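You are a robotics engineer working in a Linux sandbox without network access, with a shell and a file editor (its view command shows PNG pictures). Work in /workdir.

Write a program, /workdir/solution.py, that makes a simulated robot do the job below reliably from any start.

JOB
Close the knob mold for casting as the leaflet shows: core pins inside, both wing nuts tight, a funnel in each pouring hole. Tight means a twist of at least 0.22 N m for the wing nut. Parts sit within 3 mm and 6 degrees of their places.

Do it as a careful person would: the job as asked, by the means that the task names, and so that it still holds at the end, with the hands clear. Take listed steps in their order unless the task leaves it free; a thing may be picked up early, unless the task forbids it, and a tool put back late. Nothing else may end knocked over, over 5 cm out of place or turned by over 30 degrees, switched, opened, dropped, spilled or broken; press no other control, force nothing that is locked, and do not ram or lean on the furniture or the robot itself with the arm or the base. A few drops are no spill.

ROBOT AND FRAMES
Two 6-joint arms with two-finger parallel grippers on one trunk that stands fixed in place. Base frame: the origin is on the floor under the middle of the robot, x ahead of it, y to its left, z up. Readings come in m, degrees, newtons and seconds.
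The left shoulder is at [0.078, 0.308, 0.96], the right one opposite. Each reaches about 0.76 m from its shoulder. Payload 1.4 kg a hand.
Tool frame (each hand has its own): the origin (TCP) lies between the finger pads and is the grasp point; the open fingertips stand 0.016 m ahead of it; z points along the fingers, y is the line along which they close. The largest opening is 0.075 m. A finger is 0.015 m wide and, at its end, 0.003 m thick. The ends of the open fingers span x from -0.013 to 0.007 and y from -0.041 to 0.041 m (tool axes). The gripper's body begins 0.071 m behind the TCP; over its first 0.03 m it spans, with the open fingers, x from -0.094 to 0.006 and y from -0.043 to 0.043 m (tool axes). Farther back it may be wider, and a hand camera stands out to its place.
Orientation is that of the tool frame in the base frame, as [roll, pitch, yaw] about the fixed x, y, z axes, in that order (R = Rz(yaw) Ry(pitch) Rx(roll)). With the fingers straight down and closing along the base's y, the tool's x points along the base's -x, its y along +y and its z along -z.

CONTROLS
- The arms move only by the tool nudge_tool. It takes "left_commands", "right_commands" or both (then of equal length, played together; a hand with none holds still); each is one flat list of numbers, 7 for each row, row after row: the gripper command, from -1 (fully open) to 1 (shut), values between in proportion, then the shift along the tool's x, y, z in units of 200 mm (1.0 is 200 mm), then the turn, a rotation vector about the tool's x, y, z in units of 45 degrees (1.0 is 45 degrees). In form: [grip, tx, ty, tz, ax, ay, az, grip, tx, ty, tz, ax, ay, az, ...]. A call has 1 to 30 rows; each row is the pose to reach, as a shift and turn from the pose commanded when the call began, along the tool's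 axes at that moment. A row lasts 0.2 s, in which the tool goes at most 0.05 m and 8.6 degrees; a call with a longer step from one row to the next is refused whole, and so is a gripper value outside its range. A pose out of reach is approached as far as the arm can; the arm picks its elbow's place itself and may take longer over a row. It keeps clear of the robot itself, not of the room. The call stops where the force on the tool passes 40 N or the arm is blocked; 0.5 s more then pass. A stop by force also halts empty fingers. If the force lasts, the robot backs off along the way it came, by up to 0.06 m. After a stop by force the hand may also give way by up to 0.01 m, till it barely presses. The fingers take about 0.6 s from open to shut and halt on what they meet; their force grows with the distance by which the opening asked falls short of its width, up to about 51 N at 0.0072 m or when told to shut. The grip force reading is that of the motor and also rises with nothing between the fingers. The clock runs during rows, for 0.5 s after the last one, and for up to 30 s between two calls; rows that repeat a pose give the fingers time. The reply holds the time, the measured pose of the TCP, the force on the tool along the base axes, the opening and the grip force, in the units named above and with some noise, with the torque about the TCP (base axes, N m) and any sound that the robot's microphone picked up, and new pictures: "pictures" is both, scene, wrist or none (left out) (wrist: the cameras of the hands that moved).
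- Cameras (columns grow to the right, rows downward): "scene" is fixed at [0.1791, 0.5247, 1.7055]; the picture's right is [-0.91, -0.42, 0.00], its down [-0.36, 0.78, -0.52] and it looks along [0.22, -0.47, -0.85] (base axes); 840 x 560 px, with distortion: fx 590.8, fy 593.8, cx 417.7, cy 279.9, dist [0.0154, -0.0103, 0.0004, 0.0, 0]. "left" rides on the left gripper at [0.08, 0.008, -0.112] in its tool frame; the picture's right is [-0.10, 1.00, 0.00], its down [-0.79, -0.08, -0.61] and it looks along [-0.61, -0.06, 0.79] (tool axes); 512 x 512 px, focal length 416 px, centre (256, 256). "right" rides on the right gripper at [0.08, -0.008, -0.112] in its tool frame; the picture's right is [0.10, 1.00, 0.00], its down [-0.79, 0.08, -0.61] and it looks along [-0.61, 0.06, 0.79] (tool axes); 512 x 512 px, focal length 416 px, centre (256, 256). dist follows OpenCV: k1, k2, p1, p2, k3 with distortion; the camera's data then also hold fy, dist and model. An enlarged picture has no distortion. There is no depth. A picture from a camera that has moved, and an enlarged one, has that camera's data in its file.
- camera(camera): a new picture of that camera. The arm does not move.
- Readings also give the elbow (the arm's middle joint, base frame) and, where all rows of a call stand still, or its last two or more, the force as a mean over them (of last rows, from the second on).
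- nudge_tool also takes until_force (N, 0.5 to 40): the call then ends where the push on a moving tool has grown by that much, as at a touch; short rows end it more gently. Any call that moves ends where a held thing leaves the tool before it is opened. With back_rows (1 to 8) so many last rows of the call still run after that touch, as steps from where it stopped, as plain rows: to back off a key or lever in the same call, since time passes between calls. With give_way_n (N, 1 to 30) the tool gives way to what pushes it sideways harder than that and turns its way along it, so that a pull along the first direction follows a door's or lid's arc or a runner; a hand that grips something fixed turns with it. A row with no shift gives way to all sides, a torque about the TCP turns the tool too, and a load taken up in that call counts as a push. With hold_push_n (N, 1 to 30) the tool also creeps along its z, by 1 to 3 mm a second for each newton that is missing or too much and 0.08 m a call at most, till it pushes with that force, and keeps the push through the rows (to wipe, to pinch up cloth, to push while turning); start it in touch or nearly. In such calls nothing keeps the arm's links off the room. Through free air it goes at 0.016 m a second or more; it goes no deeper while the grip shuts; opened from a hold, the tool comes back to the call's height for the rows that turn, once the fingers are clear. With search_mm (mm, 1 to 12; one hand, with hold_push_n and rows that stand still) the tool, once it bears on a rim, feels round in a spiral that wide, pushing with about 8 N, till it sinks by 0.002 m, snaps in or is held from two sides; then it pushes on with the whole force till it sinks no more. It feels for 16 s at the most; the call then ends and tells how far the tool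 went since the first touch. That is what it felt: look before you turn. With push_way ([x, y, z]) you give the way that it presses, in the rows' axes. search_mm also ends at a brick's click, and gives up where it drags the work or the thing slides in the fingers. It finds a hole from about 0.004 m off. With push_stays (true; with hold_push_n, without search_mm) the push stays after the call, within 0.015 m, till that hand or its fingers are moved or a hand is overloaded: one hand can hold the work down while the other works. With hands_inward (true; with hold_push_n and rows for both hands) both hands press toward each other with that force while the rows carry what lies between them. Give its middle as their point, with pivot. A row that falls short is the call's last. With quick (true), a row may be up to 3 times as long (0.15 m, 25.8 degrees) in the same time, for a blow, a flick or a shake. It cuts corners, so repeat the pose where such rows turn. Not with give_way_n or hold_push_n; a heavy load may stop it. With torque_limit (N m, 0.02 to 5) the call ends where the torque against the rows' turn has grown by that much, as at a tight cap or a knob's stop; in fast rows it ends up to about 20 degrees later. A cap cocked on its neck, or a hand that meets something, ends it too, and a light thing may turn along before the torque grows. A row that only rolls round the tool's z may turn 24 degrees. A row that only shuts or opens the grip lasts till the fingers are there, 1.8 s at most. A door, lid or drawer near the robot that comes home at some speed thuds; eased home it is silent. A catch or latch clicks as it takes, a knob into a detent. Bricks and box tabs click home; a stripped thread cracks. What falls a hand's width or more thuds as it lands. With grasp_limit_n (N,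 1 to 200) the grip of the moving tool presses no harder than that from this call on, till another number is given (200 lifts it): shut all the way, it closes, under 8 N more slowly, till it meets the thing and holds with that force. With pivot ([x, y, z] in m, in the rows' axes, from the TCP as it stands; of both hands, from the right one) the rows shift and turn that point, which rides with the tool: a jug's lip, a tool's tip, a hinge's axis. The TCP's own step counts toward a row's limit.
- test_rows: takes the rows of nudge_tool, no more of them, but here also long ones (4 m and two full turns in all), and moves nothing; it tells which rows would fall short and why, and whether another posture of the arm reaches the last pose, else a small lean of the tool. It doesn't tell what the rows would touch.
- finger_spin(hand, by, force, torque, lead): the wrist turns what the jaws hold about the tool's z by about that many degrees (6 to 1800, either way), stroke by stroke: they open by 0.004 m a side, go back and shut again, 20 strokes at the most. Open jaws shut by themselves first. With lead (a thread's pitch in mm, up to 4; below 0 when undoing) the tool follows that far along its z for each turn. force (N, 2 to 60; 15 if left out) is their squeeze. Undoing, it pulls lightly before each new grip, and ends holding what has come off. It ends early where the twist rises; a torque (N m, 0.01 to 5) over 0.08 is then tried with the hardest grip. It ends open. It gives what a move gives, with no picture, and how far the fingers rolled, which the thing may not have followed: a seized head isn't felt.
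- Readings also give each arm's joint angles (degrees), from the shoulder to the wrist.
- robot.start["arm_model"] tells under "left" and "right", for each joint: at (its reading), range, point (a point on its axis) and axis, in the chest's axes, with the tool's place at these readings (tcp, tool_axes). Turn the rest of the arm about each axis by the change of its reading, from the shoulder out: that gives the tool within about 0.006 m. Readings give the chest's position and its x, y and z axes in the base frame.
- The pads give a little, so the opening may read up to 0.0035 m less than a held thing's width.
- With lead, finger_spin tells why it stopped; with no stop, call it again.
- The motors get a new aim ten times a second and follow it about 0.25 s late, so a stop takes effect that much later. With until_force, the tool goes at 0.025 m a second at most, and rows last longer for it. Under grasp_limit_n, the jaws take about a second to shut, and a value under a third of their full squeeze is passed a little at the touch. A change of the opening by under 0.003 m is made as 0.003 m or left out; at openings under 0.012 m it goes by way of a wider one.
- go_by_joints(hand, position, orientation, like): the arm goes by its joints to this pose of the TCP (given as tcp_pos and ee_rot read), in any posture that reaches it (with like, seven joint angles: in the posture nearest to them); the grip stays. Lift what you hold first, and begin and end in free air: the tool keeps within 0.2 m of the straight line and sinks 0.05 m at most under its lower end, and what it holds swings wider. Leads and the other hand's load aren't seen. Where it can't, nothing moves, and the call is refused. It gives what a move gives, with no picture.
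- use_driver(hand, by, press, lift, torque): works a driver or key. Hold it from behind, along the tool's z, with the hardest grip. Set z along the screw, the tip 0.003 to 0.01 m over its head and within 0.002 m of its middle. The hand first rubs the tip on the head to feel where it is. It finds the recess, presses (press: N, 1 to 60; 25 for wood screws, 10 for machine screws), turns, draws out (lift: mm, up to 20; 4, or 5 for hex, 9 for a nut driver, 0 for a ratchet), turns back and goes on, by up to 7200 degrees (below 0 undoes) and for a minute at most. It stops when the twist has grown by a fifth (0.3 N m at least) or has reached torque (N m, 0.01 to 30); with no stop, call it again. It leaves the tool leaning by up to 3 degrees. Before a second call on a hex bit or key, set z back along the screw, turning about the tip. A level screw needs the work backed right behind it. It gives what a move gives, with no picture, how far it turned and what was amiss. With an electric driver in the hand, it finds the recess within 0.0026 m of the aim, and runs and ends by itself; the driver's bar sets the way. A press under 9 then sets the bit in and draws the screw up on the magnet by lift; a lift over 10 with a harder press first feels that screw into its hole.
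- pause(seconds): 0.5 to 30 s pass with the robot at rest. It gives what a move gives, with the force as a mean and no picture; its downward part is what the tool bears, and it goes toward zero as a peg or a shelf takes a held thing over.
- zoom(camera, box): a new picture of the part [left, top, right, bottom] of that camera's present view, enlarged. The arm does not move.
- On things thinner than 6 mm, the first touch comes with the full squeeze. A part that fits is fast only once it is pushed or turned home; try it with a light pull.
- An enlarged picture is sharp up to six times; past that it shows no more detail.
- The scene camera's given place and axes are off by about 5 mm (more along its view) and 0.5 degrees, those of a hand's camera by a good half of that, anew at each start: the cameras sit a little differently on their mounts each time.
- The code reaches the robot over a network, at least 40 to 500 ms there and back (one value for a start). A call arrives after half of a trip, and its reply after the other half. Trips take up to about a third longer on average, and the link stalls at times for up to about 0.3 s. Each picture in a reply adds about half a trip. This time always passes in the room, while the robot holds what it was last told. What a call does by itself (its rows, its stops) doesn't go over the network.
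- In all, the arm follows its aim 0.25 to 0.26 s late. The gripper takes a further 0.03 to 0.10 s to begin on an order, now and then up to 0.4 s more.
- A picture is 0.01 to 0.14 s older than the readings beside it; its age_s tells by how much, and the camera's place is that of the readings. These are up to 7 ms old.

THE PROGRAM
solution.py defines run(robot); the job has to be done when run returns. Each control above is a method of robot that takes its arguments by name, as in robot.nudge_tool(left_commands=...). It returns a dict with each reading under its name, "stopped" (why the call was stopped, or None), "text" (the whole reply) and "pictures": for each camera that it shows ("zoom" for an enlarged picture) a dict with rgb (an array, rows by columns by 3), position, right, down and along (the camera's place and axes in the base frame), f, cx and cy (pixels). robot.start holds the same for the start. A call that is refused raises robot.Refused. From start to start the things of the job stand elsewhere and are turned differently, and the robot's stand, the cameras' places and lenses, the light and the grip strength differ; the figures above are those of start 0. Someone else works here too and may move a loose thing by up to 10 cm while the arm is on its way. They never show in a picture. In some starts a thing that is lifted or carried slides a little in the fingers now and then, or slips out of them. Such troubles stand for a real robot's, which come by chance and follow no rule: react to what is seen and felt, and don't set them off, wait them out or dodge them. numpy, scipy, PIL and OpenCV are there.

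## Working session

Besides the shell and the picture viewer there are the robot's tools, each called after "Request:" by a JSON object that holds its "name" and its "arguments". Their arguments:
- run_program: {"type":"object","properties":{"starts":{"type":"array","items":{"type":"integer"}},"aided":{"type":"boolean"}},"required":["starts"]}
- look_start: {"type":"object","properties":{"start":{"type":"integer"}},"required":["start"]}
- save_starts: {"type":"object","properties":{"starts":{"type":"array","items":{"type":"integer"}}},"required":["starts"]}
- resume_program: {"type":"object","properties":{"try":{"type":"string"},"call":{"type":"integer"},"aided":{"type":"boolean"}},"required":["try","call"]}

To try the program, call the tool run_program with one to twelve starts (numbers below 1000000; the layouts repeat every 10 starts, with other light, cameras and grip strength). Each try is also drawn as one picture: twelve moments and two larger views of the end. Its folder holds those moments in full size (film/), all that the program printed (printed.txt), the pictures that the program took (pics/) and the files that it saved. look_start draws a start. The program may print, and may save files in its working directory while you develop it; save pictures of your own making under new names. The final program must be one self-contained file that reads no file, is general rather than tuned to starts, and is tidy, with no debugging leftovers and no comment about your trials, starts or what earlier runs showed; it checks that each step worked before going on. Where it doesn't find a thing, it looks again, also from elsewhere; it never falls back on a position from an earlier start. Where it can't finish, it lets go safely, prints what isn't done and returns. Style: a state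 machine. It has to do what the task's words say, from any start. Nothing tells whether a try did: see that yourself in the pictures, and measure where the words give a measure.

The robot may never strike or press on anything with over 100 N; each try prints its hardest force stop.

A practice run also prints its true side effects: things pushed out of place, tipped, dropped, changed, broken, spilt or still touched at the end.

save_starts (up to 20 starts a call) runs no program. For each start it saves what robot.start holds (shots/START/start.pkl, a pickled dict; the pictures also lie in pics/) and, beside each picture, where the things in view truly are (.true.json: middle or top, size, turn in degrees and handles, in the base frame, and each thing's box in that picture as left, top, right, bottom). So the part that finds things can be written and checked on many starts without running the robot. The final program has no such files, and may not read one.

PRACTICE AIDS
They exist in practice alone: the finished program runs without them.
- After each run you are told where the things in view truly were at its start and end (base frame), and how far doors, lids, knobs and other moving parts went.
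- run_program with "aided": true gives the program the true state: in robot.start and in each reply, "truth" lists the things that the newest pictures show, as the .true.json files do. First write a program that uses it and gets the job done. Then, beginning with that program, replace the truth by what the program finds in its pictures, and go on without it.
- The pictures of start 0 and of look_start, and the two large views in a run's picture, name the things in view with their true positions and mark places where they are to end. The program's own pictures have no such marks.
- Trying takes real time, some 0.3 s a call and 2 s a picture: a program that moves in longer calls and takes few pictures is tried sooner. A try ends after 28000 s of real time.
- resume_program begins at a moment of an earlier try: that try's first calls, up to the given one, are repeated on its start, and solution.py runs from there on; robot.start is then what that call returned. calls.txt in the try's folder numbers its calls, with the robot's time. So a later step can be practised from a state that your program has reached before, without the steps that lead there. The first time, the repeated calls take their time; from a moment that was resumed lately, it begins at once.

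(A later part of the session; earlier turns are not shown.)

```bash
cd /workdir && diff -rq src src_055; python3 final.py && python3 -c "
import solution; print('ok', solution.run)" && wc -l solution.py && grep -nE 'note\(|trace\(|tally\(|truth|RESUME|open\(|imwrite|pickle' solution.py | head; grep -n 'print(' solution.py; head -40 solution.py
```

```text
2624 lines
ok <function run at 0x7f06ef728860>
2624 solution.py
2617:            print(f'Not done: {", ".join(undone)}. Last trouble: {self.trouble}.')
2619:            print('The mold is closed: core pins inside, both wing nuts tight, a funnel in each pouring hole.')
"""Close the knob mold as the leaflet shows: pink half, core pins, teal half, clamp plate, wing nuts, funnels.

All that the program knows of the table comes from the hand cameras, by fitting the parts' edges to their pictures.
The clamp base serves as a landmark from which the errors of the arms and cameras are learned. Each part is measured
where it lies, in the fingers and in its seat. The state machine is the class Job, at the end of this file.
"""

from collections import Counter
from contextlib import suppress
from enum import Enum, auto
from functools import lru_cache
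from itertools import accumulate, product

import cv2
import numpy as np
from scipy import ndimage
from scipy.spatial import ConvexHull
from scipy.spatial.transform import Rotation

MM = 1e-3
DEG = np.pi / 180
EX, EY, EZ = np.eye(3)


# ---------------------------------------------------------------- frames

def norm(v):
    return float(np.linalg.norm(v))


def unit(v):
    v = np.asarray(v, float)
    return v / np.maximum(np.linalg.norm(v, axis=-1, keepdims=True), 1e-12)


def rot(vector):
    return cv2.Rodrigues(np.asarray(vector, float))[0]


def rotvec(R):
```

Request:
{"name": "run_program", "arguments": {"starts": [160,161,162,163,164,165,166,167,168,169], "aided": false}}

```text
start 160: the program ran to its end; ended at 2731 s after 1476 calls; force stops 0; side effects: none; picture: runs/056_start160/film.png
truly, at the start (base frame, m): pink mold half middle [0.387, -0.032, 0.765], turned -30.0 degrees; teal mold half middle [0.666, 0.273, 0.765], turned 137.0 degrees; clamp plate middle [0.635, -0.155, 0.766], turned -90.0 degrees; core pin middle [0.377, 0.13, 0.766], turned -135.0 degrees; small funnel middle [0.414, -0.204, 0.773], turned 139.0 degrees; core pin middle [0.623, 0.017, 0.766], turned -171.0 degrees; small funnel middle [0.368, -0.277, 0.762], turned 20.0 degrees; wing nut middle [0.401, 0.058, 0.759], turned 171.0 degrees; wing nut middle [0.572, 0.176, 0.759], turned 177.0 degrees; clamp base middle [0.525, 0.035, 0.795], turned -90.0 degrees; mold project board middle [0.535, 0.035, 0.755], turned -90.0 degrees
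truly, at the end (base frame, m): pink mold half middle [0.52, 0.038, 0.78], turned -95.0 degrees; teal mold half middle [0.52, 0.038, 0.804], turned 85.0 degrees; clamp plate middle [0.52, 0.039, 0.823], turned -95.0 degrees; small funnel middle [0.518, 0.015, 0.833], turned 165.0 degrees; core pin middle [0.518, 0.014, 0.789], turned -151.0 degrees; small funnel middle [0.522, 0.062, 0.833], turned 89.0 degrees; wing nut middle [0.512, -0.044, 0.839], turned 53.0 degrees; wing nut middle [0.526, 0.12, 0.839], turned 11.0 degrees
The mold is closed: core pins inside, both wing nuts tight, a funnel in each pouring hole.

start 161: the program ran to its end; ended at 1826 s after 876 calls; force stops 0; side effects: none; picture: runs/056_start161/film.png
truly, at the start (base frame, m): pink mold half middle [0.404, 0.001, 0.765], turned 25.0 degrees; teal mold half middle [0.665, 0.045, 0.765], turned -144.0 degrees; clamp plate middle [0.635, -0.155, 0.766], turned -90.0 degrees; core pin middle [0.643, 0.129, 0.766], turned 164.0 degrees; small funnel middle [0.363, -0.295, 0.762], turned 123.0 degrees; core pin middle [0.56, 0.239, 0.766], turned -106.0 degrees; small funnel middle [0.538, -0.286, 0.773], turned -127.0 degrees; wing nut middle [0.402, -0.235, 0.759], turned -90.0 degrees; wing nut middle [0.384, 0.092, 0.759], turned -4.0 degrees; clamp base middle [0.525, 0.035, 0.795], turned -90.0 degrees; mold project board middle [0.535, 0.035, 0.755], turned -90.0 degrees
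truly, at the end (base frame, m): pink mold half middle [0.528, 0.034, 0.78], turned -93.0 degrees; teal mold half middle [0.527, 0.034, 0.804], turned 87.0 degrees; clamp plate middle [0.527, 0.035, 0.823], turned -93.0 degrees; core pin middle [0.527, 0.01, 0.789], turned -176.0 degrees; small funnel middle [0.529, 0.059, 0.833], turned 164.0 degrees; core pin middle [0.529, 0.058, 0.789], turned -107.0 degrees; small funnel middle [0.526, 0.011, 0.833], turned 0.0 degrees; wing nut middle [0.532, 0.116, 0.839], turned -109.0 degrees; wing nut middle [0.522, -0.047, 0.839], turned 146.0 degrees
The mold is closed: core pins inside, both wing nuts tight, a funnel in each pouring hole.

start 162: the program ran to its end; ended at 990 s after 398 calls; force stops 1, the hardest at 40 N; side effects: none; picture: runs/056_start162/film.png
truly, at the start (base frame, m): pink mold half middle [0.411, 0.344, 0.765], turned 24.0 degrees; teal mold half middle [0.641, 0.076, 0.765], turned -86.0 degrees; clamp plate middle [0.635, -0.105, 0.766], turned -90.0 degrees; core pin middle [0.507, 0.29, 0.766], turned -55.0 degrees; small funnel middle [0.363, 0.1, 0.762], turned 158.0 degrees; core pin middle [0.383, -0.014, 0.766], turned -57.0 degrees; small funnel middle [0.568, -0.176, 0.773], turned -63.0 degrees; wing nut middle [0.389, -0.072, 0.759], turned -121.0 degrees; wing nut middle [0.38, -0.139, 0.759], turned -114.0 degrees; clamp base middle [0.525, 0.085, 0.795], turned -90.0 degrees; mold project board middle [0.535, 0.085, 0.755], turned -90.0 degrees
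truly, at the end (base frame, m): pink mold half middle [0.525, 0.085, 0.78], turned -90.0 degrees; teal mold half middle [0.525, 0.084, 0.804], turned -90.0 degrees; clamp plate middle [0.633, -0.146, 0.766], turned -88.0 degrees; small funnel middle [0.363, 0.1, 0.762], turned 158.0 degrees; small funnel middle [0.568, -0.176, 0.773], turned -63.0 degrees; wing nut middle [0.391, -0.07, 0.759], turned -121.0 degrees; wing nut middle [0.381, -0.137, 0.759], turned -114.0 degrees
Not done: 1 x clamp plate not in place, 2 x wing nut not in place, 2 x funnel not in place, wing nuts not tight. Last trouble: the work makes no headway.

start 163: the program ran to its end; ended at 1737 s after 792 calls; force stops 0; side effects: none; picture: runs/056_start163/film.png
truly, at the start (base frame, m): pink mold half middle [0.308, 0.387, 0.765], turned -128.0 degrees; teal mold half middle [0.496, 0.318, 0.765], turned 50.0 degrees; clamp plate middle [0.535, -0.105, 0.766], turned -90.0 degrees; core pin middle [0.315, 0.077, 0.766], turned -64.0 degrees; small funnel middle [0.472, -0.176, 0.773], turned 168.0 degrees; core pin middle [0.309, 0.018, 0.766], turned 14.0 degrees; small funnel middle [0.332, -0.265, 0.752], turned -27.0 degrees; wing nut middle [0.323, 0.154, 0.759], turned -154.0 degrees; wing nut middle [0.61, 0.069, 0.751], turned -59.0 degrees; clamp base middle [0.425, 0.085, 0.795], turned -90.0 degrees; mold project board middle [0.435, 0.085, 0.755], turned -90.0 degrees
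truly, at the end (base frame, m): pink mold half middle [0.425, 0.085, 0.78], turned 89.0 degrees; teal mold half middle [0.425, 0.085, 0.804], turned -90.0 degrees; clamp plate middle [0.424, 0.086, 0.823], turned -91.0 degrees; core pin middle [0.425, 0.109, 0.789], turned -155.0 degrees; small funnel middle [0.424, 0.061, 0.833], turned -164.0 degrees; core pin middle [0.425, 0.061, 0.789], turned 75.0 degrees; small funnel middle [0.425, 0.109, 0.833], turned 1.0 degrees; wing nut middle [0.425, 0.167, 0.839], turned 115.0 degrees; wing nut middle [0.423, 0.003, 0.839], turned 141.0 degrees; green t-shirt middle [0.615, -0.424, 0.775], its own corners (two of the hem, then the upper outer ends) [[0.572, -0.424, 0.745], [0.615, -0.44, 0.745], [0.664, -0.504, 0.745], [0.604, -0.318, 0.747]], the middle of its top edge [0.666, -0.399, 0.745], 20% lying open; shirt basket middle [0.62, -0.42, 0.765], turned -90.0 degrees
The mold is closed: core pins inside, both wing nuts tight, a funnel in each pouring hole.

start 164: the program ran to its end; ended at 1885 s after 743 calls; force stops 0; side effects: none; picture: runs/056_start164/film.png
truly, at the start (base frame, m): pink mold half middle [0.508, 0.24, 0.765], turned 98.0 degrees; teal mold half middle [0.631, 0.214, 0.765], turned -88.0 degrees; clamp plate middle [0.585, -0.155, 0.766], turned -90.0 degrees; core pin middle [0.557, 0.33, 0.766], turned 20.0 degrees; small funnel middle [0.38, -0.288, 0.773], turned -21.0 degrees; core pin middle [0.419, 0.311, 0.766], turned -153.0 degrees; small funnel middle [0.394, -0.028, 0.773], turned -61.0 degrees; wing nut middle [0.344, 0.048, 0.759], turned 87.0 degrees; wing nut middle [0.57, 0.003, 0.759], turned -40.0 degrees; clamp base middle [0.475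, 0.035, 0.795], turned -90.0 degrees; mold project board middle [0.485, 0.035, 0.755], turned -90.0 degrees
truly, at the end (base frame, m): pink mold half middle [0.474, 0.035, 0.78], turned 89.0 degrees; teal mold half middle [0.474, 0.035, 0.804], turned -90.0 degrees; clamp plate middle [0.475, 0.036, 0.823], turned -91.0 degrees; core pin middle [0.474, 0.011, 0.789], turned 80.0 degrees; small funnel middle [0.474, 0.012, 0.833], turned 158.0 degrees; core pin middle [0.475, 0.058, 0.789], turned 161.0 degrees; small funnel middle [0.475, 0.059, 0.833], turned 164.0 degrees; wing nut middle [0.476, 0.117, 0.839], turned 78.0 degrees; wing nut middle [0.473, -0.047, 0.839], turned 170.0 degrees
The mold is closed: core pins inside, both wing nuts tight, a funnel in each pouring hole.

start 165: the program ran to its end; ended at 2891 s after 1216 calls; force stops 0; side effects: none; picture: runs/056_start165/film.png
truly, at the start (base frame, m): pink mold half middle [0.388, 0.114, 0.765], turned -1.0 degrees; teal mold half middle [0.455, 0.315, 0.765], turned -128.0 degrees; clamp plate middle [0.635, -0.155, 0.766], turned -90.0 degrees; core pin middle [0.396, -0.068, 0.766], turned 49.0 degrees; small funnel middle [0.394, -0.245, 0.773], turned -17.0 degrees; core pin middle [0.406, -0.031, 0.766], turned -24.0 degrees; small funnel middle [0.439, 0.032, 0.773], turned -125.0 degrees; wing nut middle [0.648, -0.023, 0.759], turned 28.0 degrees; wing nut middle [0.365, 0.028, 0.751], turned -24.0 degrees; clamp base middle [0.525, 0.035, 0.795], turned -90.0 degrees; mold project board middle [0.535, 0.035, 0.755], turned -90.0 degrees
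truly, at the end (base frame, m): pink mold half middle [0.514, 0.033, 0.78], turned -93.0 degrees; teal mold half middle [0.514, 0.033, 0.804], turned 87.0 degrees; clamp plate middle [0.514, 0.033, 0.823], turned -93.0 degrees; core pin middle [0.515, 0.056, 0.789], turned -9.0 degrees; small funnel middle [0.513, 0.01, 0.833], turned 10.0 degrees; core pin middle [0.512, 0.008, 0.789], turned -58.0 degrees; small funnel middle [0.515, 0.057, 0.833], turned -168.0 degrees; wing nut middle [0.518, 0.115, 0.839], turned -135.0 degrees; wing nut middle [0.509, -0.049, 0.839], turned -72.0 degrees
The mold is closed: core pins inside, both wing nuts tight, a funnel in each pouring hole.

start 166: the program ran to its end; ended at 1637 s after 752 calls; force stops 0; side effects: none; picture: runs/056_start166/film.png
truly, at the start (base frame, m): pink mold half middle [0.458, 0.388, 0.765], turned 126.0 degrees; teal mold half middle [0.573, 0.245, 0.765], turned 73.0 degrees; clamp plate middle [0.535, -0.005, 0.766], turned -90.0 degrees; core pin middle [0.53, 0.483, 0.766], turned 121.0 degrees; small funnel middle [0.444, -0.063, 0.773], turned 97.0 degrees; core pin middle [0.454, 0.501, 0.766], turned 146.0 degrees; small funnel middle [0.41, -0.135, 0.773], turned -103.0 degrees; wing nut middle [0.329, 0.154, 0.759], turned -79.0 degrees; wing nut middle [0.267, 0.209, 0.75], turned 25.0 degrees; clamp base middle [0.425, 0.185, 0.795], turned -90.0 degrees; mold project board middle [0.435, 0.185, 0.755], turned -90.0 degrees
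truly, at the end (base frame, m): pink mold half middle [0.426, 0.185, 0.78], turned -96.0 degrees; teal mold half middle [0.425, 0.185, 0.804], turned 85.0 degrees; clamp plate middle [0.426, 0.185, 0.823], turned -96.0 degrees; core pin middle [0.428, 0.209, 0.789], turned 117.0 degrees; small funnel middle [0.423, 0.16, 0.833], turned -13.0 degrees; core pin middle [0.423, 0.162, 0.789], turned 51.0 degrees; small funnel middle [0.428, 0.208, 0.833], turned -169.0 degrees; wing nut middle [0.418, 0.104, 0.839], turned 54.0 degrees; wing nut middle [0.434, 0.267, 0.839], turned -53.0 degrees; clamp base middle [0.426, 0.185, 0.795], turned -96.0 degrees; green t-shirt middle [0.615, -0.324, 0.775], its own corners (two of the hem, then the upper outer ends) [[0.572, -0.324, 0.745], [0.615, -0.34, 0.745], [0.664, -0.404, 0.745], [0.604, -0.218, 0.747]], the middle of its top edge [0.665, -0.299, 0.745], 20% lying open; mold project board middle [0.435, 0.185, 0.755], turned -90.0 degrees; shirt basket middle [0.62, -0.32, 0.765], turned -90.0 degrees
The mold is closed: core pins inside, both wing nuts tight, a funnel in each pouring hole.

start 167: the program ran to its end; ended at 2100 s after 920 calls; force stops 0; side effects: none; picture: runs/056_start167/film.png
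truly, at the start (base frame, m): pink mold half middle [0.245, 0.315, 0.765], turned 51.0 degrees; teal mold half middle [0.507, 0.372, 0.765], turned -13.0 degrees; clamp plate middle [0.485, -0.105, 0.766], turned -90.0 degrees; core pin middle [0.417, 0.311, 0.766], turned -25.0 degrees; small funnel middle [0.387, -0.221, 0.773], turned -106.0 degrees; core pin middle [0.242, 0.13, 0.766], turned -57.0 degrees; small funnel middle [0.216, 0.028, 0.762], turned 160.0 degrees; wing nut middle [0.304, -0.131, 0.759], turned -162.0 degrees; wing nut middle [0.271, 0.084, 0.759], turned -11.0 degrees; clamp base middle [0.375, 0.085, 0.795], turned -90.0 degrees; mold project board middle [0.385, 0.085, 0.755], turned -90.0 degrees; mold leaflet middle [0.691, -0.016, 0.873], turned -82.0 degrees; green t-shirt middle [0.565, -0.424, 0.775], its own corners (two of the hem, then the upper outer ends) [[0.522, -0.424, 0.745], [0.565, -0.44, 0.745], [0.614, -0.504, 0.745], [0.554, -0.318, 0.747]], the middle of its top edge [0.616, -0.399, 0.745], 20% lying open
truly, at the end (base frame, m): pink mold half middle [0.375, 0.085, 0.78], turned -91.0 degrees; teal mold half middle [0.375, 0.085, 0.804], turned -91.0 degrees; clamp plate middle [0.375, 0.086, 0.823], turned -91.0 degrees; core pin middle [0.375, 0.109, 0.789], turned 22.0 degrees; small funnel middle [0.375, 0.11, 0.833], turned 11.0 degrees; core pin middle [0.374, 0.061, 0.789], turned -40.0 degrees; small funnel middle [0.374, 0.062, 0.833], turned 102.0 degrees; wing nut middle [0.376, 0.167, 0.839], turned 19.0 degrees; wing nut middle [0.373, 0.003, 0.839], turned 92.0 degrees; green t-shirt middle [0.565, -0.424, 0.775], its own corners (two of the hem, then the upper outer ends) [[0.522, -0.424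, 0.745], [0.565, -0.44, 0.745], [0.614, -0.504, 0.745], [0.554, -0.318, 0.747]], the middle of its top edge [0.616, -0.399, 0.745], 20% lying open; shirt basket middle [0.57, -0.42, 0.765], turned -90.0 degrees; purple t-shirt middle [0.574, 0.594, 0.775], its own corners (two of the hem, then the upper outer ends) [[0.618, 0.594, 0.745], [0.575, 0.61, 0.745], [0.526, 0.674, 0.745], [0.585, 0.488, 0.747]], the middle of its top edge [0.524, 0.57, 0.745], 20% lying open; shirt basket middle [0.57, 0.59, 0.765], turned -90.0 degrees; clamp base middle [0.375, 0.085, 0.795], turned -91.0 degrees; mold project board middle [0.385, 0.085, 0.755], turned -90.0 degrees
The mold is closed: core pins inside, both wing nuts tight, a funnel in each pouring hole.

start 168: the program ran to its end; ended at 1658 s after 703 calls; force stops 0; side effects: none; picture: runs/056_start168/film.png
truly, at the start (base frame, m): pink mold half middle [0.284, 0.476, 0.765], turned -120.0 degrees; teal mold half middle [0.425, 0.409, 0.765], turned 177.0 degrees; clamp plate middle [0.485, -0.005, 0.766], turned -90.0 degrees; core pin middle [0.574, 0.346, 0.746], turned 89.0 degrees; small funnel middle [0.552, 0.012, 0.762], turned 79.0 degrees; core pin middle [0.467, 0.223, 0.766], turned -44.0 degrees; small funnel middle [0.553, -0.075, 0.762], turned -5.0 degrees; wing nut middle [0.336, 0.001, 0.759], turned 61.0 degrees; wing nut middle [0.419, -0.05, 0.759], turned -9.0 degrees; clamp base middle [0.375, 0.185, 0.795], turned -90.0 degrees; mold project board middle [0.385, 0.185, 0.755], turned -90.0 degrees; green t-shirt middle [0.565, -0.324, 0.775], its own corners (two of the hem, then the upper outer ends) [[0.522, -0.324, 0.745], [0.565, -0.34, 0.745],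 [0.614, -0.404, 0.745], [0.554, -0.218, 0.747]], the middle of its top edge [0.615, -0.299, 0.745], 20% lying open; shirt basket middle [0.57, -0.32, 0.765], turned -90.0 degrees; mold leaflet middle [0.693, 0.238, 0.873], turned -91.0 degrees
truly, at the end (base frame, m): pink mold half middle [0.377, 0.183, 0.78], turned -95.0 degrees; teal mold half middle [0.377, 0.183, 0.804], turned -95.0 degrees; clamp plate middle [0.377, 0.184, 0.823], turned -95.0 degrees; core pin middle [0.375, 0.16, 0.789], turned 147.0 degrees; small funnel middle [0.379, 0.208, 0.833], turned 115.0 degrees; core pin middle [0.379, 0.207, 0.789], turned -49.0 degrees; small funnel middle [0.375, 0.16, 0.833], turned 33.0 degrees; wing nut middle [0.37, 0.101, 0.839], turned 97.0 degrees; wing nut middle [0.384, 0.265, 0.839], turned -50.0 degrees; green t-shirt middle [0.565, -0.324, 0.775], its own corners (two of the hem, then the upper outer ends) [[0.522, -0.324, 0.745], [0.565, -0.34, 0.745], [0.614, -0.404, 0.745], [0.554, -0.218, 0.747]], the middle of its top edge [0.615, -0.299, 0.745], 20% lying open; clamp base middle [0.377, 0.183, 0.795], turned -95.0 degrees; shirt basket middle [0.57, -0.32, 0.765], turned -90.0 degrees; mold project board middle [0.385, 0.185, 0.755], turned -90.0 degrees
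The mold is closed: core pins inside, both wing nuts tight, a funnel in each pouring hole.

start 169: the program ran to its end; ended at 2463 s after 1136 calls; force stops 0; side effects: none; picture: runs/056_start169/film.png
truly, at the start (base frame, m): pink mold half middle [0.416, 0.362, 0.765], turned -178.0 degrees; teal mold half middle [0.568, 0.155, 0.765], turned 90.0 degrees; clamp plate middle [0.535, -0.155, 0.766], turned -90.0 degrees; core pin middle [0.504, -0.031, 0.766], turned 89.0 degrees; small funnel middle [0.385, -0.13, 0.773], turned -165.0 degrees; core pin middle [0.507, 0.148, 0.766], turned -50.0 degrees; small funnel middle [0.249, -0.256, 0.752], turned 93.0 degrees; wing nut middle [0.437, -0.122, 0.759], turned -98.0 degrees; wing nut middle [0.341, 0.007, 0.759], turned 31.0 degrees; clamp base middle [0.425, 0.035, 0.795], turned -90.0 degrees; mold project board middle [0.435, 0.035, 0.755], turned -90.0 degrees; mold leaflet middle [0.721, 0.12, 0.873], turned -92.0 degrees
truly, at the end (base frame, m): pink mold half middle [0.423, 0.037, 0.78], turned 89.0 degrees; teal mold half middle [0.423, 0.037, 0.804], turned -91.0 degrees; clamp plate middle [0.422, 0.038, 0.823], turned -91.0 degrees; core pin middle [0.423, 0.013, 0.789], turned 10.0 degrees; small funnel middle [0.422, 0.014, 0.833], turned -2.0 degrees; core pin middle [0.423, 0.061, 0.789], turned -70.0 degrees; small funnel middle [0.423, 0.061, 0.833], turned -169.0 degrees; wing nut middle [0.421, -0.045, 0.839], turned 0.0 degrees; wing nut middle [0.424, 0.118, 0.839], turned 143.0 degrees; green t-shirt middle [0.615, -0.474, 0.775], its own corners (two of the hem, then the upper outer ends) [[0.572, -0.474, 0.745], [0.615, -0.49, 0.745], [0.664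, -0.554, 0.745], [0.604, -0.368, 0.747]], the middle of its top edge [0.665, -0.449, 0.745], 20% lying open; purple t-shirt middle [0.625, 0.544, 0.775], its own corners (two of the hem, then the upper outer ends) [[0.668, 0.544, 0.745], [0.625, 0.56, 0.745], [0.576, 0.624, 0.745], [0.636, 0.438, 0.747]], the middle of its top edge [0.575, 0.519, 0.745], 20% lying open; shirt basket middle [0.62, 0.54, 0.765], turned -90.0 degrees; shirt basket middle [0.62, -0.47, 0.765], turned -90.0 degrees
The mold is closed: core pins inside, both wing nuts tight, a funnel in each pouring hole.
```

```bash
cd /workdir && cp solution.py solution_056.py; ls runs/056_start162 runs/056_start162/pics | head -30; ls runs/056_start162/pics | wc -l; wc -l runs/056_start162/calls.txt; tail -90 runs/056_start162/calls.txt | cut -c1-170
```

```text
runs/056_start162:
calls.txt
film
film.png
pics
printed.txt
solution.py

runs/056_start162/pics:
000_left.json
000_left.png
000_right.json
000_right.png
000_scene.json
000_scene.png
004_left.json
004_left.png
010_left.json
010_left.png
013_left.json
013_left.png
016_left.json
016_left.png
019_left.json
019_left.png
023_left.json
023_left.png
026_left.json
026_left.png
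032_right.json
264
398 runs/056_start162/calls.txt
309 699.9 s camera
310 720.9 s nudge_tool
311 721.0 s zoom
312 722.5 s nudge_tool
313 723.5 s nudge_tool
314 724.3 s nudge_tool
315 725.5 s nudge_tool
316 726.5 s nudge_tool
317 727.7 s nudge_tool
318 733.0 s nudge_tool
319 733.1 s camera
320 754.2 s nudge_tool
321 754.3 s zoom
322 755.8 s nudge_tool
323 756.8 s nudge_tool
324 757.6 s nudge_tool
325 758.8 s nudge_tool
326 759.8 s nudge_tool
327 761.0 s nudge_tool
328 766.3 s nudge_tool
329 766.4 s camera
330 786.9 s nudge_tool
331 787.0 s zoom
332 788.5 s nudge_tool
333 789.5 s nudge_tool
334 790.7 s nudge_tool
335 791.7 s nudge_tool
336 792.9 s nudge_tool
337 798.1 s nudge_tool
338 798.2 s camera
339 818.7 s nudge_tool
340 818.8 s zoom
341 820.3 s nudge_tool
342 821.2 s nudge_tool
343 822.0 s nudge_tool
344 823.2 s nudge_tool
345 824.3 s nudge_tool
346 825.5 s nudge_tool
347 830.7 s nudge_tool
348 830.8 s camera
349 851.2 s nudge_tool
350 851.3 s zoom
351 852.8 s nudge_tool
352 853.8 s nudge_tool
353 854.8 s nudge_tool
354 856.2 s nudge_tool
355 857.2 s nudge_tool
356 858.4 s nudge_tool
357 863.7 s nudge_tool
358 863.8 s camera
359 881.9 s nudge_tool
360 882.0 s zoom
361 883.3 s nudge_tool
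362 884.3 s nudge_tool
363 885.3 s nudge_tool
364 886.5 s nudge_tool
365 887.5 s nudge_tool
366 888.7 s nudge_tool
367 894.0 s nudge_tool
368 894.0 s camera
369 912.7 s nudge_tool
370 912.8 s zoom
371 914.4 s nudge_tool
372 915.7 s nudge_tool
373 916.5 s nudge_tool
374 917.9 s nudge_tool
375 918.9 s nudge_tool
376 920.1 s nudge_tool
377 925.4 s nudge_tool
378 925.4 s camera
379 944.3 s nudge_tool
380 944.4 s zoom
381 945.9 s nudge_tool
382 946.9 s nudge_tool
383 947.7 s nudge_tool
384 949.0 s nudge_tool
385 950.0 s nudge_tool
386 951.3 s nudge_tool
387 956.5 s nudge_tool
388 956.6 s camera
389 975.7 s nudge_tool
390 975.8 s zoom
391 977.3 s nudge_tool
392 978.3 s nudge_tool
393 979.1 s nudge_tool
394 980.3 s nudge_tool
395 981.3 s nudge_tool
396 982.5 s nudge_tool
397 988.5 s nudge_tool
398 989.8 s nudge_tool
```

View /workdir/runs/056_start162/film.png

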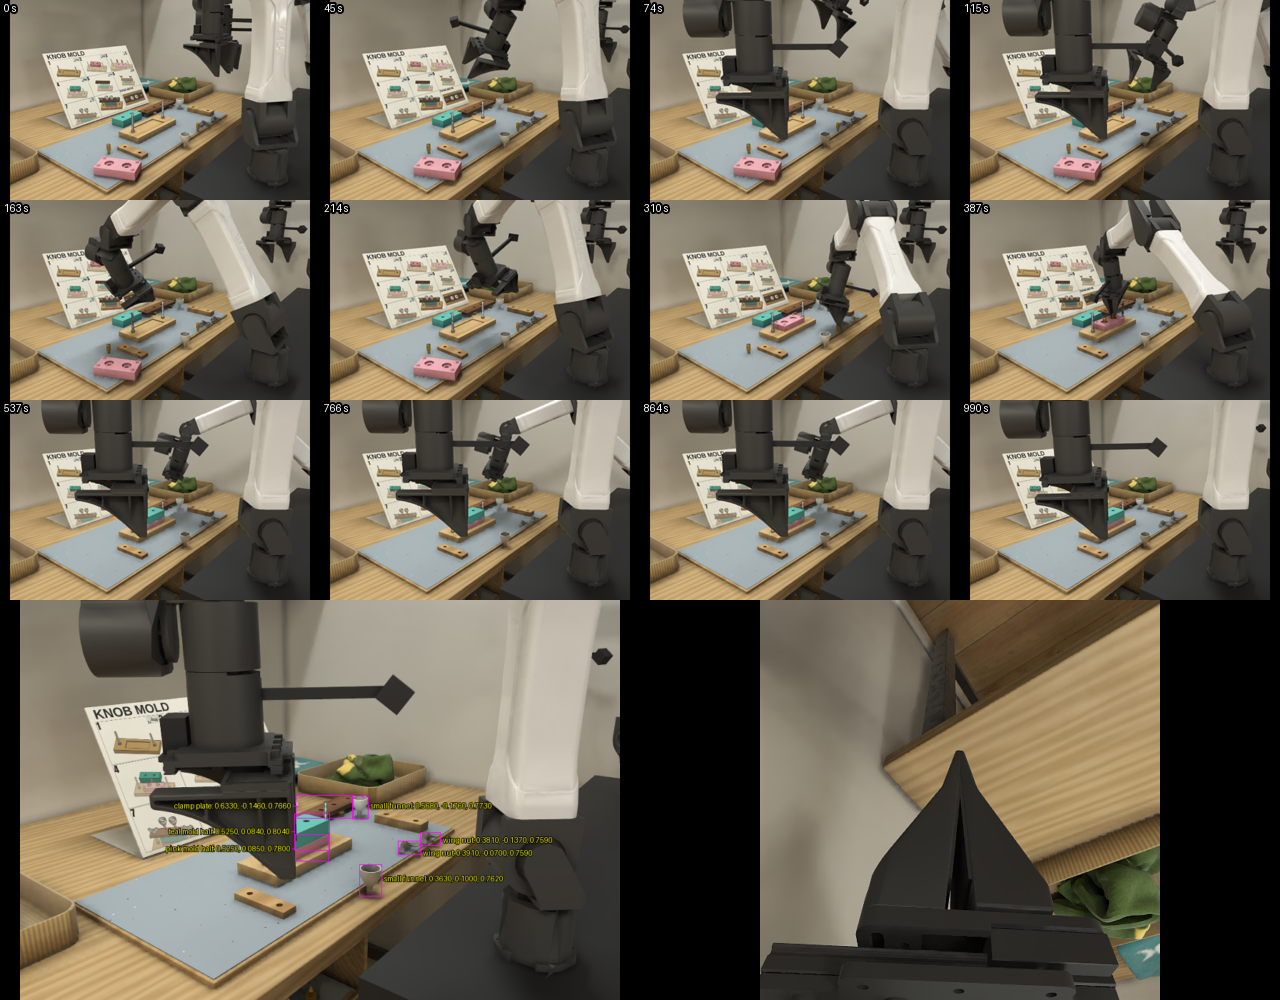

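```bash
cd /workdir && cat src/q_job.py
```

```text
# ---------------------------------------------------------------- the job

class State(Enum):
    CALIBRATE = auto()      # find the clamp base, and learn from it where the arms and cameras truly are
    SURVEY = auto()         # measure the board, the leaflet and the large parts
    SEARCH = auto()         # look for the parts that are missing
    CHOOSE = auto()         # decide what the leaflet, or a mishap, asks for next
    PUSH = auto()           # shove a part that can't be taken where it lies
    TAKE = auto()           # take up the chosen part
    RELAY = auto()          # set it on the mat, for a better grasp or for the other hand
    INSERT = auto()         # put it into its seat and see that it sits there
    SCREW = auto()          # run a wing nut down its stud
    TIGHTEN = auto()        # tighten both wing nuts in turn
    AUDIT = auto()          # look at the mold afresh
    RECOVER = auto()        # after a setback, get the hands free and clear
    FINISH = auto()         # park the arms and report
    END = auto()


class Job(Fitter):
    """The state machine: each state has a method that does its work and returns the next state."""

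    MOST_SETBACKS, MOST_ROUNDS, MOST_PUSHES = 32, 130, 16

    def __init__(self, robot):
        super().__init__(robot)
        self.leg = self.stuck = None
        self.cleared = set()                    # loose parts that the growing mold won't hem in
        self.failed = self.trouble = None       # the state that met the last setback, and what that was
        self.setbacks = self.rounds = self.pushes = 0
        self.tight = self.audited = False
        self.mishaps = Setback, robot.Refused, ValueError, LookupError      # the last two come of degenerate fits
        self.state = State.CALIBRATE

    def run(self):
        while self.state is not State.END:
            try:
                note('>>', self.state.name)
                self.state = getattr(self, 'do_' + self.state.name.lower())()
            except self.mishaps as mishap:
                note('SETBACK', self.state.name, mishap, blame(mishap))
                self.setbacks += 1
                self.trouble = str(mishap)
                if self.state is not State.RECOVER:
                    self.failed = self.state
                self.state = State.RECOVER if self.setbacks < self.MOST_SETBACKS else State.FINISH

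    def loose(self, *kinds):
        return [thing for thing in self.things if thing.kind in kinds and thing.seat is None]

    def do_calibrate(self):
        if not any(self.find_base(x, y) for x, y in ((0.43, 0.1), (0.5, 0.0), (0.38, 0.2), (0.38, -0.1), (0.52, 0.2))):
            raise Setback('the clamp base is not to be found')
        if not all(self.learn(arm) for arm in self.arms):
            raise Setback('the clamp base is not seen well enough')
        self.place_board(self.base.pose @ turn(EZ, np.pi / 2))
        return State.SURVEY

    def do_survey(self):
        self.survey()
        return State.SEARCH

    def do_search(self):
        around, self.lost_at = self.lost_at, None
        if around is not None and self.on_mold(around, 0.05):
            self.doubted = True
            self.find_mold()
        self.search(around)
        note('found', [(t.kind.name[-4:], *(t.middle() / MM).round().astype(int).tolist(), round(tilt(t.pose) / DEG)) for t in self.loose(*PARTS)])
        kind = self.due()
        if kind and not self.loose(kind):
            self.setbacks += self.MOST_SETBACKS // 4
            raise Setback(f'a {kind.name} is not to be found')
        for thing in self.loose(kind):
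            for seat in self.free_seats(kind):
                off = inv(self.base.pose @ seat) @ thing.pose
                if norm(off[:2, 3]) < 4 * MM and abs(off[2, 3]) < 8 * MM and tilt(off) < 8 * DEG:
                    thing.seat = seat @ flat(off) if kind is NUT else seat
        return State.CHOOSE

    def do_choose(self):
        self.rounds += 1
        kind, nuts = self.due(), self.seated(NUT)
        self.tight &= kind in (FUNNEL, None)
        strays = [thing for thing in self.loose(*PARTS) if self.on_mold(thing.middle())]
        if self.rounds > self.MOST_ROUNDS or self.pushes > self.MOST_PUSHES:
            self.trouble = 'the work makes no headway'
            return State.FINISH
        if self.lost_at is not None or kind and not self.loose(kind):
            return State.SEARCH
        if not strays:
            if self.doubted:
                return State.AUDIT
            if any(not self.spells[nut] or kind is not NUT and nut not in self.run_in for nut in nuts):
                return State.SCREW
            if kind in (FUNNEL, None) and not self.tight:
                return State.TIGHTEN
            if kind is None:
                return State.FINISH if self.audited else State.AUDIT
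        wanted = strays or self.hemmed_in() or self.loose(kind)
        self.leg = self.plan_taking(wanted) or self.plan_taking(self.blocking(wanted))
        self.stuck = wanted[0]
        return State.TAKE if self.leg else State.PUSH

    def hemmed_in(self):
        """A part, if there is one, that is better moved now, since the mold will stand in the way when its turn comes."""
        for thing in self.loose(*PARTS[PARTS.index(self.due()) + 1:]) if not self.seated(TEAL) else ():
            if thing not in self.cleared:
                later = self.toil(thing, self.relief_ahead(thing, PARTS[:PARTS.index(thing.kind) + thing.kind.small]))
                if thing.kind.small and later > 4.5 and later >= self.toil(thing, self.relief(thing)) + 2:
                    return [thing]
                self.cleared.add(thing)
        return []

    def blocking(self, wanted):
        """The loose parts without which one of those wanted could be taken."""
        return [other for other in self.loose(*PARTS) if other not in wanted and any(
            norm(other.middle() - thing.middle()) < 0.15
            and self.toil(thing, self.relief(thing, other)) < self.toil(thing, self.relief(thing))
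            for thing in wanted)]

    def do_push(self):
        thing = self.stuck
        if self.push(thing):
            self.pushes += 1
            return State.CHOOSE
        self.cleared.add(thing)
        if (thing.kind is self.due() or self.on_mold(thing.middle())) and not self.reconsider(thing):
            self.lose(thing)
            raise Setback(f'there is no way to take the {thing.kind.name}')
        return State.CHOOSE

    def do_take(self):
        leg, planned = self.leg, self.leg.grasp
        self.audited = False
        T = self.approach(leg)
        if T is None:
            return State.CHOOSE
        self.take(leg, T)
        if not leg.final and leg.grasp is planned:
            return State.RELAY
        onward = self.plan_onward(leg)
        if onward is None:
            raise Setback(f'there is no way on with the {leg.thing.kind.name}')
        leg.end, leg.grasp = onward.end, onward.grasp
        return State.INSERT if onward.final else State.RELAY

    def do_relay(self):
        self.put_down(self.leg, self.leg.end @ self.leg.grasp.pose)
        return State.CHOOSE

    def do_insert(self):
        self.check_seat(self.leg.thing, self.insert(self.leg), self.leg.arm)
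        return State.CHOOSE

    def do_screw(self):
        """A few strokes for the higher nut. One that ran down alone would tip the plate."""
        nut = max(set(self.seated(NUT)) - self.run_in, key=lambda nut: (not self.spells[nut], nut.seat[2, 3]))
        arm = self.visit(nut)
        self.spells[nut] += 1
        strokes = int((nut.seat[2, 3] - self.LOWEST - 0.8 * MM) / (self.PITCH / 2))
        met = strokes < 1
        if not met:
            met = self.run_down(arm, nut, min(strokes, 6))
            self.spot_nut(arm, nut)
        spent = self.spells[nut] > 4
        if (met or spent) and nut.seat[2, 3] < self.THREADED:
            self.run_in.add(nut)
        elif spent:
            if nut.seat[2, 3] > self.THREADED + 1.5 * MM:
                nut.seat = None
                del self.spells[nut]
            raise Setback('a wing nut does not run down its stud')
        return State.CHOOSE

    def do_tighten(self):
        """Each nut eases as the other one is turned, so they take turns till neither gives any more."""
        nuts, firm = self.seated(NUT), 0
        for count in range(48):
            nut = nuts[count % 2]
            arm = self.visit(nut)
            holds, swept = self.tighten(arm, nut)
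            turned = self.spot_nut(arm, nut)
            note('tighten', arm.hand, holds, swept / DEG, turned / DEG, tally())
            firm = firm + 1 if holds and abs(turned) < 10 * DEG and swept < 130 * DEG else 0
            if firm == len(nuts):
                self.tight = True
                return State.CHOOSE
        raise Setback('the wing nuts do not get tight')

    def do_audit(self):
        """Check the uppermost parts in the mold: these are the ones that a mishap can have shifted."""
        self.find_mold()
        for thing in next((things for things in map(self.seated, PARTS[::-1]) if things), []):
            if thing.kind is NUT:
                self.visit(thing)
            else:
                self.check_seat(thing, thing.seat)
        self.doubted, self.audited = False, True
        return State.CHOOSE

    def do_recover(self):
        for arm in self.arms:
            if arm.load:
                arm.set_opening(0)
                if arm.opening() < 2 * MM:
                    (thing, hold), arm.load = arm.load, None
                    thing.pose, thing.shape = arm.pose() @ hold, thing.kind.shape
                    self.lose(thing)
            if arm.pose()[2, 3] < MAT_Z + 0.125:
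                arm.glide(raised(arm.pose(), 0.045))
            if arm.load:
                self.put_back(self.leg)
        self.doubted |= self.failed in (State.INSERT, State.SCREW, State.TIGHTEN)
        return self.failed if self.failed in (State.CALIBRATE, State.SURVEY) else State.CHOOSE

    def do_finish(self):
        for arm in sorted(self.arms, key=lambda arm: arm not in self.working):
            for step in (lambda: arm.load and self.put_back(self.leg), lambda: self.park(arm)):
                try:
                    step()
                except self.mishaps as mishap:
                    self.trouble, arm.load = str(mishap), None
        undone = [f'{len(self.free_seats(kind))} x {kind.name} not in place' for kind in PARTS if self.free_seats(kind)]
        undone += [] if self.tight else ['wing nuts not tight']
        if undone:
            print(f'Not done: {", ".join(undone)}. Last trouble: {self.trouble}.')
        else:
            print('The mold is closed: core pins inside, both wing nuts tight, a funnel in each pouring hole.')
        return State.END
```

```bash
cd /workdir && ls runs/056_start162/pics | grep png | awk -F_ '$1>=215' | tr '\n' ' '; echo; sed -n '215,310p' runs/056_start162/calls.txt | awk '{printf "%s:%s:%s ", $1,$2,substr($4,1,3)}'; echo; cat mont.py; head -30 replay.py; grep -n "def " src/n_bench.py src/i_plan.py
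```

```text
215_left.png 216_zoom.png 223_left.png 224_zoom.png 226_zoom.png 239_left.png 241_zoom.png 249_zoom.png 253_left.png 256_left.png 263_left.png 266_left.png 270_zoom.png 279_right.png 282_right.png 291_right.png 293_zoom.png 302_right.png 304_zoom.png 313_right.png 315_zoom.png 324_right.png 326_zoom.png 335_right.png 337_zoom.png 344_right.png 347_zoom.png 355_right.png 357_zoom.png 366_right.png 368_zoom.png 377_right.png 379_zoom.png 386_right.png 389_zoom.png 397_right.png 399_zoom.png 408_right.png 410_zoom.png 418_right.png 421_zoom.png 429_right.png 431_zoom.png 439_right.png 442_zoom.png 
215:436.1:cam 216:438.4:nud 217:440.2:nud 218:440.2:cam 219:442.7:nud 220:443.7:nud 221:444.5:nud 222:445.5:nud 223:446.5:nud 224:450.5:nud 225:450.8:cam 226:455.3:nud 227:455.4:cam 228:466.7:nud 229:473.4:nud 230:475.0:nud 231:475.1:zoo 232:476.4:nud 233:477.4:nud 234:478.2:nud 235:480.8:nud 236:481.9:nud 237:483.1:nud 238:485.8:nud 239:485.9:cam 240:501.0:nud 241:502.2:nud 242:502.3:cam 243:503.5:nud 244:504.5:nud 245:505.3:nud 246:506.5:nud 247:507.5:nud 248:508.7:nud 249:511.5:nud 250:511.6:cam 251:524.5:nud 252:524.6:zoo 253:526.0:nud 254:527.0:nud 255:527.9:nud 256:529.0:nud 257:530.1:nud 258:531.3:nud 259:536.5:nud 260:536.6:cam 261:557.3:nud 262:557.4:zoo 263:558.8:nud 264:559.8:nud 265:560.6:nud 266:562.0:nud 267:563.0:nud 268:564.1:nud 269:569.3:nud 270:569.4:cam 271:590.0:nud 272:590.1:zoo 273:591.6:nud 274:592.6:nud 275:593.5:nud 276:594.7:nud 277:595.7:nud 278:596.9:nud 279:602.1:nud 280:602.2:cam 281:623.0:nud 282:623.1:zoo 283:624.6:nud 284:625.6:nud 285:626.5:nud 286:627.9:nud 287:628.9:nud 288:630.1:nud 289:635.3:nud 290:635.4:cam 291:656.1:nud 292:656.2:zoo 293:657.7:nud 294:658.7:nud 295:659.9:nud 296:660.9:nud 297:662.1:nud 298:667.4:nud 299:667.5:cam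 300:687.3:nud 301:687.4:zoo 302:688.9:nud 303:689.9:nud 304:690.7:nud 305:691.9:nud 306:692.9:nud 307:694.1:nud 308:699.8:nud 309:699.9:cam 310:720.9:nud 
import sys
from PIL import Image
def mont(files,out,cols=2,scale=1.0):
    ims=[Image.open(f).convert('RGB') if isinstance(f,str) else f for f in files]
    ims=[i.resize((int(i.width*scale),int(i.height*scale)),Image.LANCZOS) if scale!=1 else i for i in ims]
    w=max(i.width for i in ims);h=max(i.height for i in ims)
    rows=(len(ims)+cols-1)//cols
    W=Image.new('RGB',(w*cols,h*rows))
    for k,i in enumerate(ims): W.paste(i,((k%cols)*w,(k//cols)*h))
    W.save(out)
if __name__=='__main__':
    mont(sys.argv[4:],sys.argv[1],int(sys.argv[2]),float(sys.argv[3]))
"""python3 replay.py runs/NNN_startS [lastcall]: run the present solution.py on the recorded replies; output in /workdir/rp/..."""
import sys,os,pickle,shutil,cv2,runpy
def tape(run):
    with open(f'{run}/tape.pkl','rb') as f:
        while True:
            try: name,k,r=pickle.load(f)
            except EOFError: return
            for p in r['pictures'].values(): p['rgb']=cv2.imdecode(p['rgb'],-1)
            yield name,k,r
class End(BaseException): pass
class Robot:
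    class Refused(Exception): pass
    def __init__(s,run,last): s.t=tape(run); s.start=next(s.t)[2]; s.n=0; s.last=last
    def __getattr__(s,name):
        def call(**k):
            s.n+=1; e=next(s.t,None)
            if e is None or s.n>s.last: raise End('end')
            if e[0]!=name and {e[0],name}!={'zoom','camera'}: raise End(f'diverged at {s.n}: {e[0]} vs {name}')
            r=e[2]
            if e[0]!=name: p=list(r['pictures'].values())[0]; r['pictures']={'zoom':p,k['camera']:p}
            return r
        return call
if __name__=='__main__':
    run=os.path.abspath(sys.argv[1]); out='/workdir/rp/'+os.path.basename(run)
    shutil.rmtree(out,ignore_errors=True); os.makedirs(out); os.chdir(out)
    g=runpy.run_path('/workdir/solution.py'); g['_T']['replay']=True
    try: g['run'](Robot(run,int(sys.argv[2]) if len(sys.argv)>2 else 1e9))
    except End as e: print(e)
src/n_bench.py:5:def upright(kind, T, goal):
src/n_bench.py:17:    def __init__(self, bench, leg):
src/n_bench.py:24:    def place(self, height):
src/n_bench.py:27:    def tool(self, height):
src/n_bench.py:30:    def miss(self):
src/n_bench.py:33:    def viewpoints(self):
src/n_bench.py:40:        def cost(P):
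src/n_bench.py:49:    def look_from(self, T):
src/n_bench.py:54:    def survey(self):
src/n_bench.py:70:    def spot_stud(self):
src/n_bench.py:83:    def gauge(self, gain):
src/n_bench.py:91:    def touch_rim(self):
src/n_bench.py:97:    def hover(self, most):
src/n_bench.py:106:    def enter(self):
src/n_bench.py:131:    def press(self):
src/n_bench.py:141:    def __init__(self, robot):
src/n_bench.py:147:    def lose(self, thing):
src/n_bench.py:153:    def relief_ahead(self, thing, kinds):
src/n_bench.py:157:    def source(self, thing, relief):
src/n_bench.py:171:    def toil(self, thing, relief):
src/n_bench.py:175:    def goal(self, kind, relief, grasps, slack=0.0):
src/n_bench.py:183:    def plan_taking(self, things):
src/n_bench.py:202:    def plan_onward(self, leg):
src/n_bench.py:212:    def approach(self, leg):
src/n_bench.py:230:    def straddle(self, leg, T):
src/n_bench.py:245:    def take(self, leg, T):
src/n_bench.py:276:    def release(self, arm, opening):
src/n_bench.py:286:    def put_down(self, leg, planned):
src/n_bench.py:307:    def put_back(self, leg):
src/n_bench.py:311:    def reconsider(self, thing):
src/n_bench.py:319:    def push(self, thing):
src/n_bench.py:344:    def look(self, arm, afresh=False):
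src/n_bench.py:359:    def insert(self, leg):
src/n_bench.py:375:    def check_seat(self, thing, seat, arm=None):
src/i_plan.py:5:def strain(arm, poses, opening, rise=25 * MM):
src/i_plan.py:15:    def __init__(self, arms, relief, grasps, poses, costs=0.0, slack=0.0, rise=25 * MM):
src/i_plan.py:36:    def __init__(self, arm, grasp, end, final, cost):
src/i_plan.py:41:def free_spots(relief, kind, arms):
src/i_plan.py:67:def plan_carry(arms, relief, kind, grasps, outset, goal, direct):
src/i_plan.py:92:def plan_push(arms, around, relief, thing):
src/i_plan.py:101:    def prospect(step):
src/i_plan.py:108:    def stances(arm, spot):
src/i_plan.py:113:    def borne(way, length):
```

```bash
cd /workdir && awk '/def push\(/,/def reconsider/' src/n_bench.py | head -120
```

```text
    def push(self, thing):
        """Shove a thing that can't be taken where it lies. Tells whether there was a way to do so."""
        plan = plan_push(self.arms, self.relief(thing), self.relief(), thing)
        if plan is None:
            return False
        arm, first, last = plan
        arm.grip = 1.0
        self.travel(arm, raised(first, 0.05))
        before = thing.middle()
        note('push', thing.kind.name, arm.hand, (before / MM).round().tolist(), gap(last, first), 180 - tilt(first) / DEG)
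        if not self.spot(arm, thing, 0.02):
            self.lose(thing)
        elif norm((thing.middle() - before)[:2]) < 10 * MM:
            first, last = (shift(*(thing.middle() - before)[:2]) @ T for T in (first, last))
            arm.glide(raised(first, 0.02))
            arm.reach(first, 1.5 * MM, 2)
            arm.glide(last, 6 * MM, free=False)
            arm.glide(shift(*(8 * MM * unit(gap(first, last)[:3]))) @ arm.pose(), 6 * MM)
            arm.glide(raised(arm.pose(), 0.05))
            thing.pose = shift(*(gap(last, first)[:2] * 0.7)) @ thing.pose
            self.lose(thing)
        return True

    # -- putting in

    def look(self, arm, afresh=False):
        """Measure the held thing and the mold in the same pictures."""
        thing, hold = arm.load
        thing.pose = arm.pose() @ hold
        views = [self.screen(arm.picture())]
        if thing.kind.small:
            views.append(self.screen(arm.picture(thing.corners(14 * MM))))
        if not self.spot_load(arm, views[-1]):
            raise Setback(f'the {thing.kind.name} sits oddly in the fingers')
        seen = not afresh and self.spot_mold(views, 0, 1) or self.spot_mold(views, 0.015)
        trace('look', views[-1], [(thing.shape, thing.pose), (self.mold(), self.base.pose)])
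        if not seen and (afresh or thing.kind.small):
            raise Setback('the mold is not where it was')
        return views[-1]

    def insert(self, leg):
        """Bring the held thing over its seat, lower it into its guide and press it home. Returns that seat."""
        job = Insertion(self, leg)
        for attempt in range(4):
            job.survey()
            if job.kind is NUT and not attempt:
                job.touch_rim()
            for hovers in (3, 1, 1, 1):
                job.hover(hovers)
                if job.enter():
                    job.press()
                    self.release(leg.arm, leg.grasp.opening)
                    return inv(self.base.pose) @ job.place(0)
            leg.arm.glide(raised(leg.arm.pose(), 0.02), 8 * MM)
        raise Setback(f'the {job.kind.name} does not go in')

    def check_seat(self, thing, seat, arm=None):
        """Look at a thing that was let go at a seat, and note it as seated if it is. The hand that let go of a small
        one may judge alone; otherwise it takes views from two sides."""
        kind, views, eyes = thing.kind, [], []
        thing.seat, thing.pose = None, self.base.pose @ seat
        fit, sits = best_of([]), False
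        for count in range(int(arm is None or not kind.small), 4):
            if count:
                arm = self.overlook(thing.middle(), self.relief(), 0.24, eyes) or self.find_mold()
            fresh = [arm.picture()] + ([arm.picture(thing.corners(0.02))] if kind.small else [])
            eyes.append(fresh[0].pose[:3, 3])
            before = self.base.pose
            if not self.spot_mold(fresh, 0.015):
                continue
            place = thing.pose = self.base.pose @ seat
            for view in views:
                view.carry(self.base.pose @ inv(before))
            views.append(self.screen(fresh[-1]))
            starts = [place] + [T for view in views
                                for _, T in search_pose(view, kind.shape, [place], 6 * MM, thing, level=False)]
            prior = spread((1, 1, 2), 3) if kind.small and len(views) == 1 else spread(3, 3)
            fit = best_of(fit_pose(views, kind.shape, T, prior, 3 * MM, thing, place) for T in starts)
            if not kind.small:
                level = fit_pose(views, kind.shape, place, spread((3, 3, 0.1), (0.02, 0.02, 3), place[:3, :3]), 2 * MM, thing)
                note('   level', level.support, fit.support, gap(fit.pose, place))
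                fit = level if level.support > max(0.7, fit.support - 0.12) else fit
            off = inv(place) @ fit.pose
            note('PLACED', kind.name, len(views), fit.support, fit.count, gap(off, np.eye(4)))
            trace('placed', views[-1], [(kind.shape, fit.pose), (self.mold(), self.base.pose)])
            sits = norm(off[:2, 3]) < 3.5 * MM and off[2, 3] < 2.5 * MM and tilt(off) < (6 if kind.small else 1.5) * DEG
            if sits and fit.support > 0.6 and (kind.small or len(views) > 1):
                break
        if fit.support < 0.5 or not likely(views[-1], kind, fit.pose):
            self.lose(thing)
            raise Setback(f'the {kind.name} did not stay in its place')
        if not sits:
            thing.pose = fit.pose
            raise Setback(f'the {kind.name} does not sit right')
        thing.seat = seat if kind.small else seat @ flat(off)
        thing.pose = self.base.pose @ thing.seat
```

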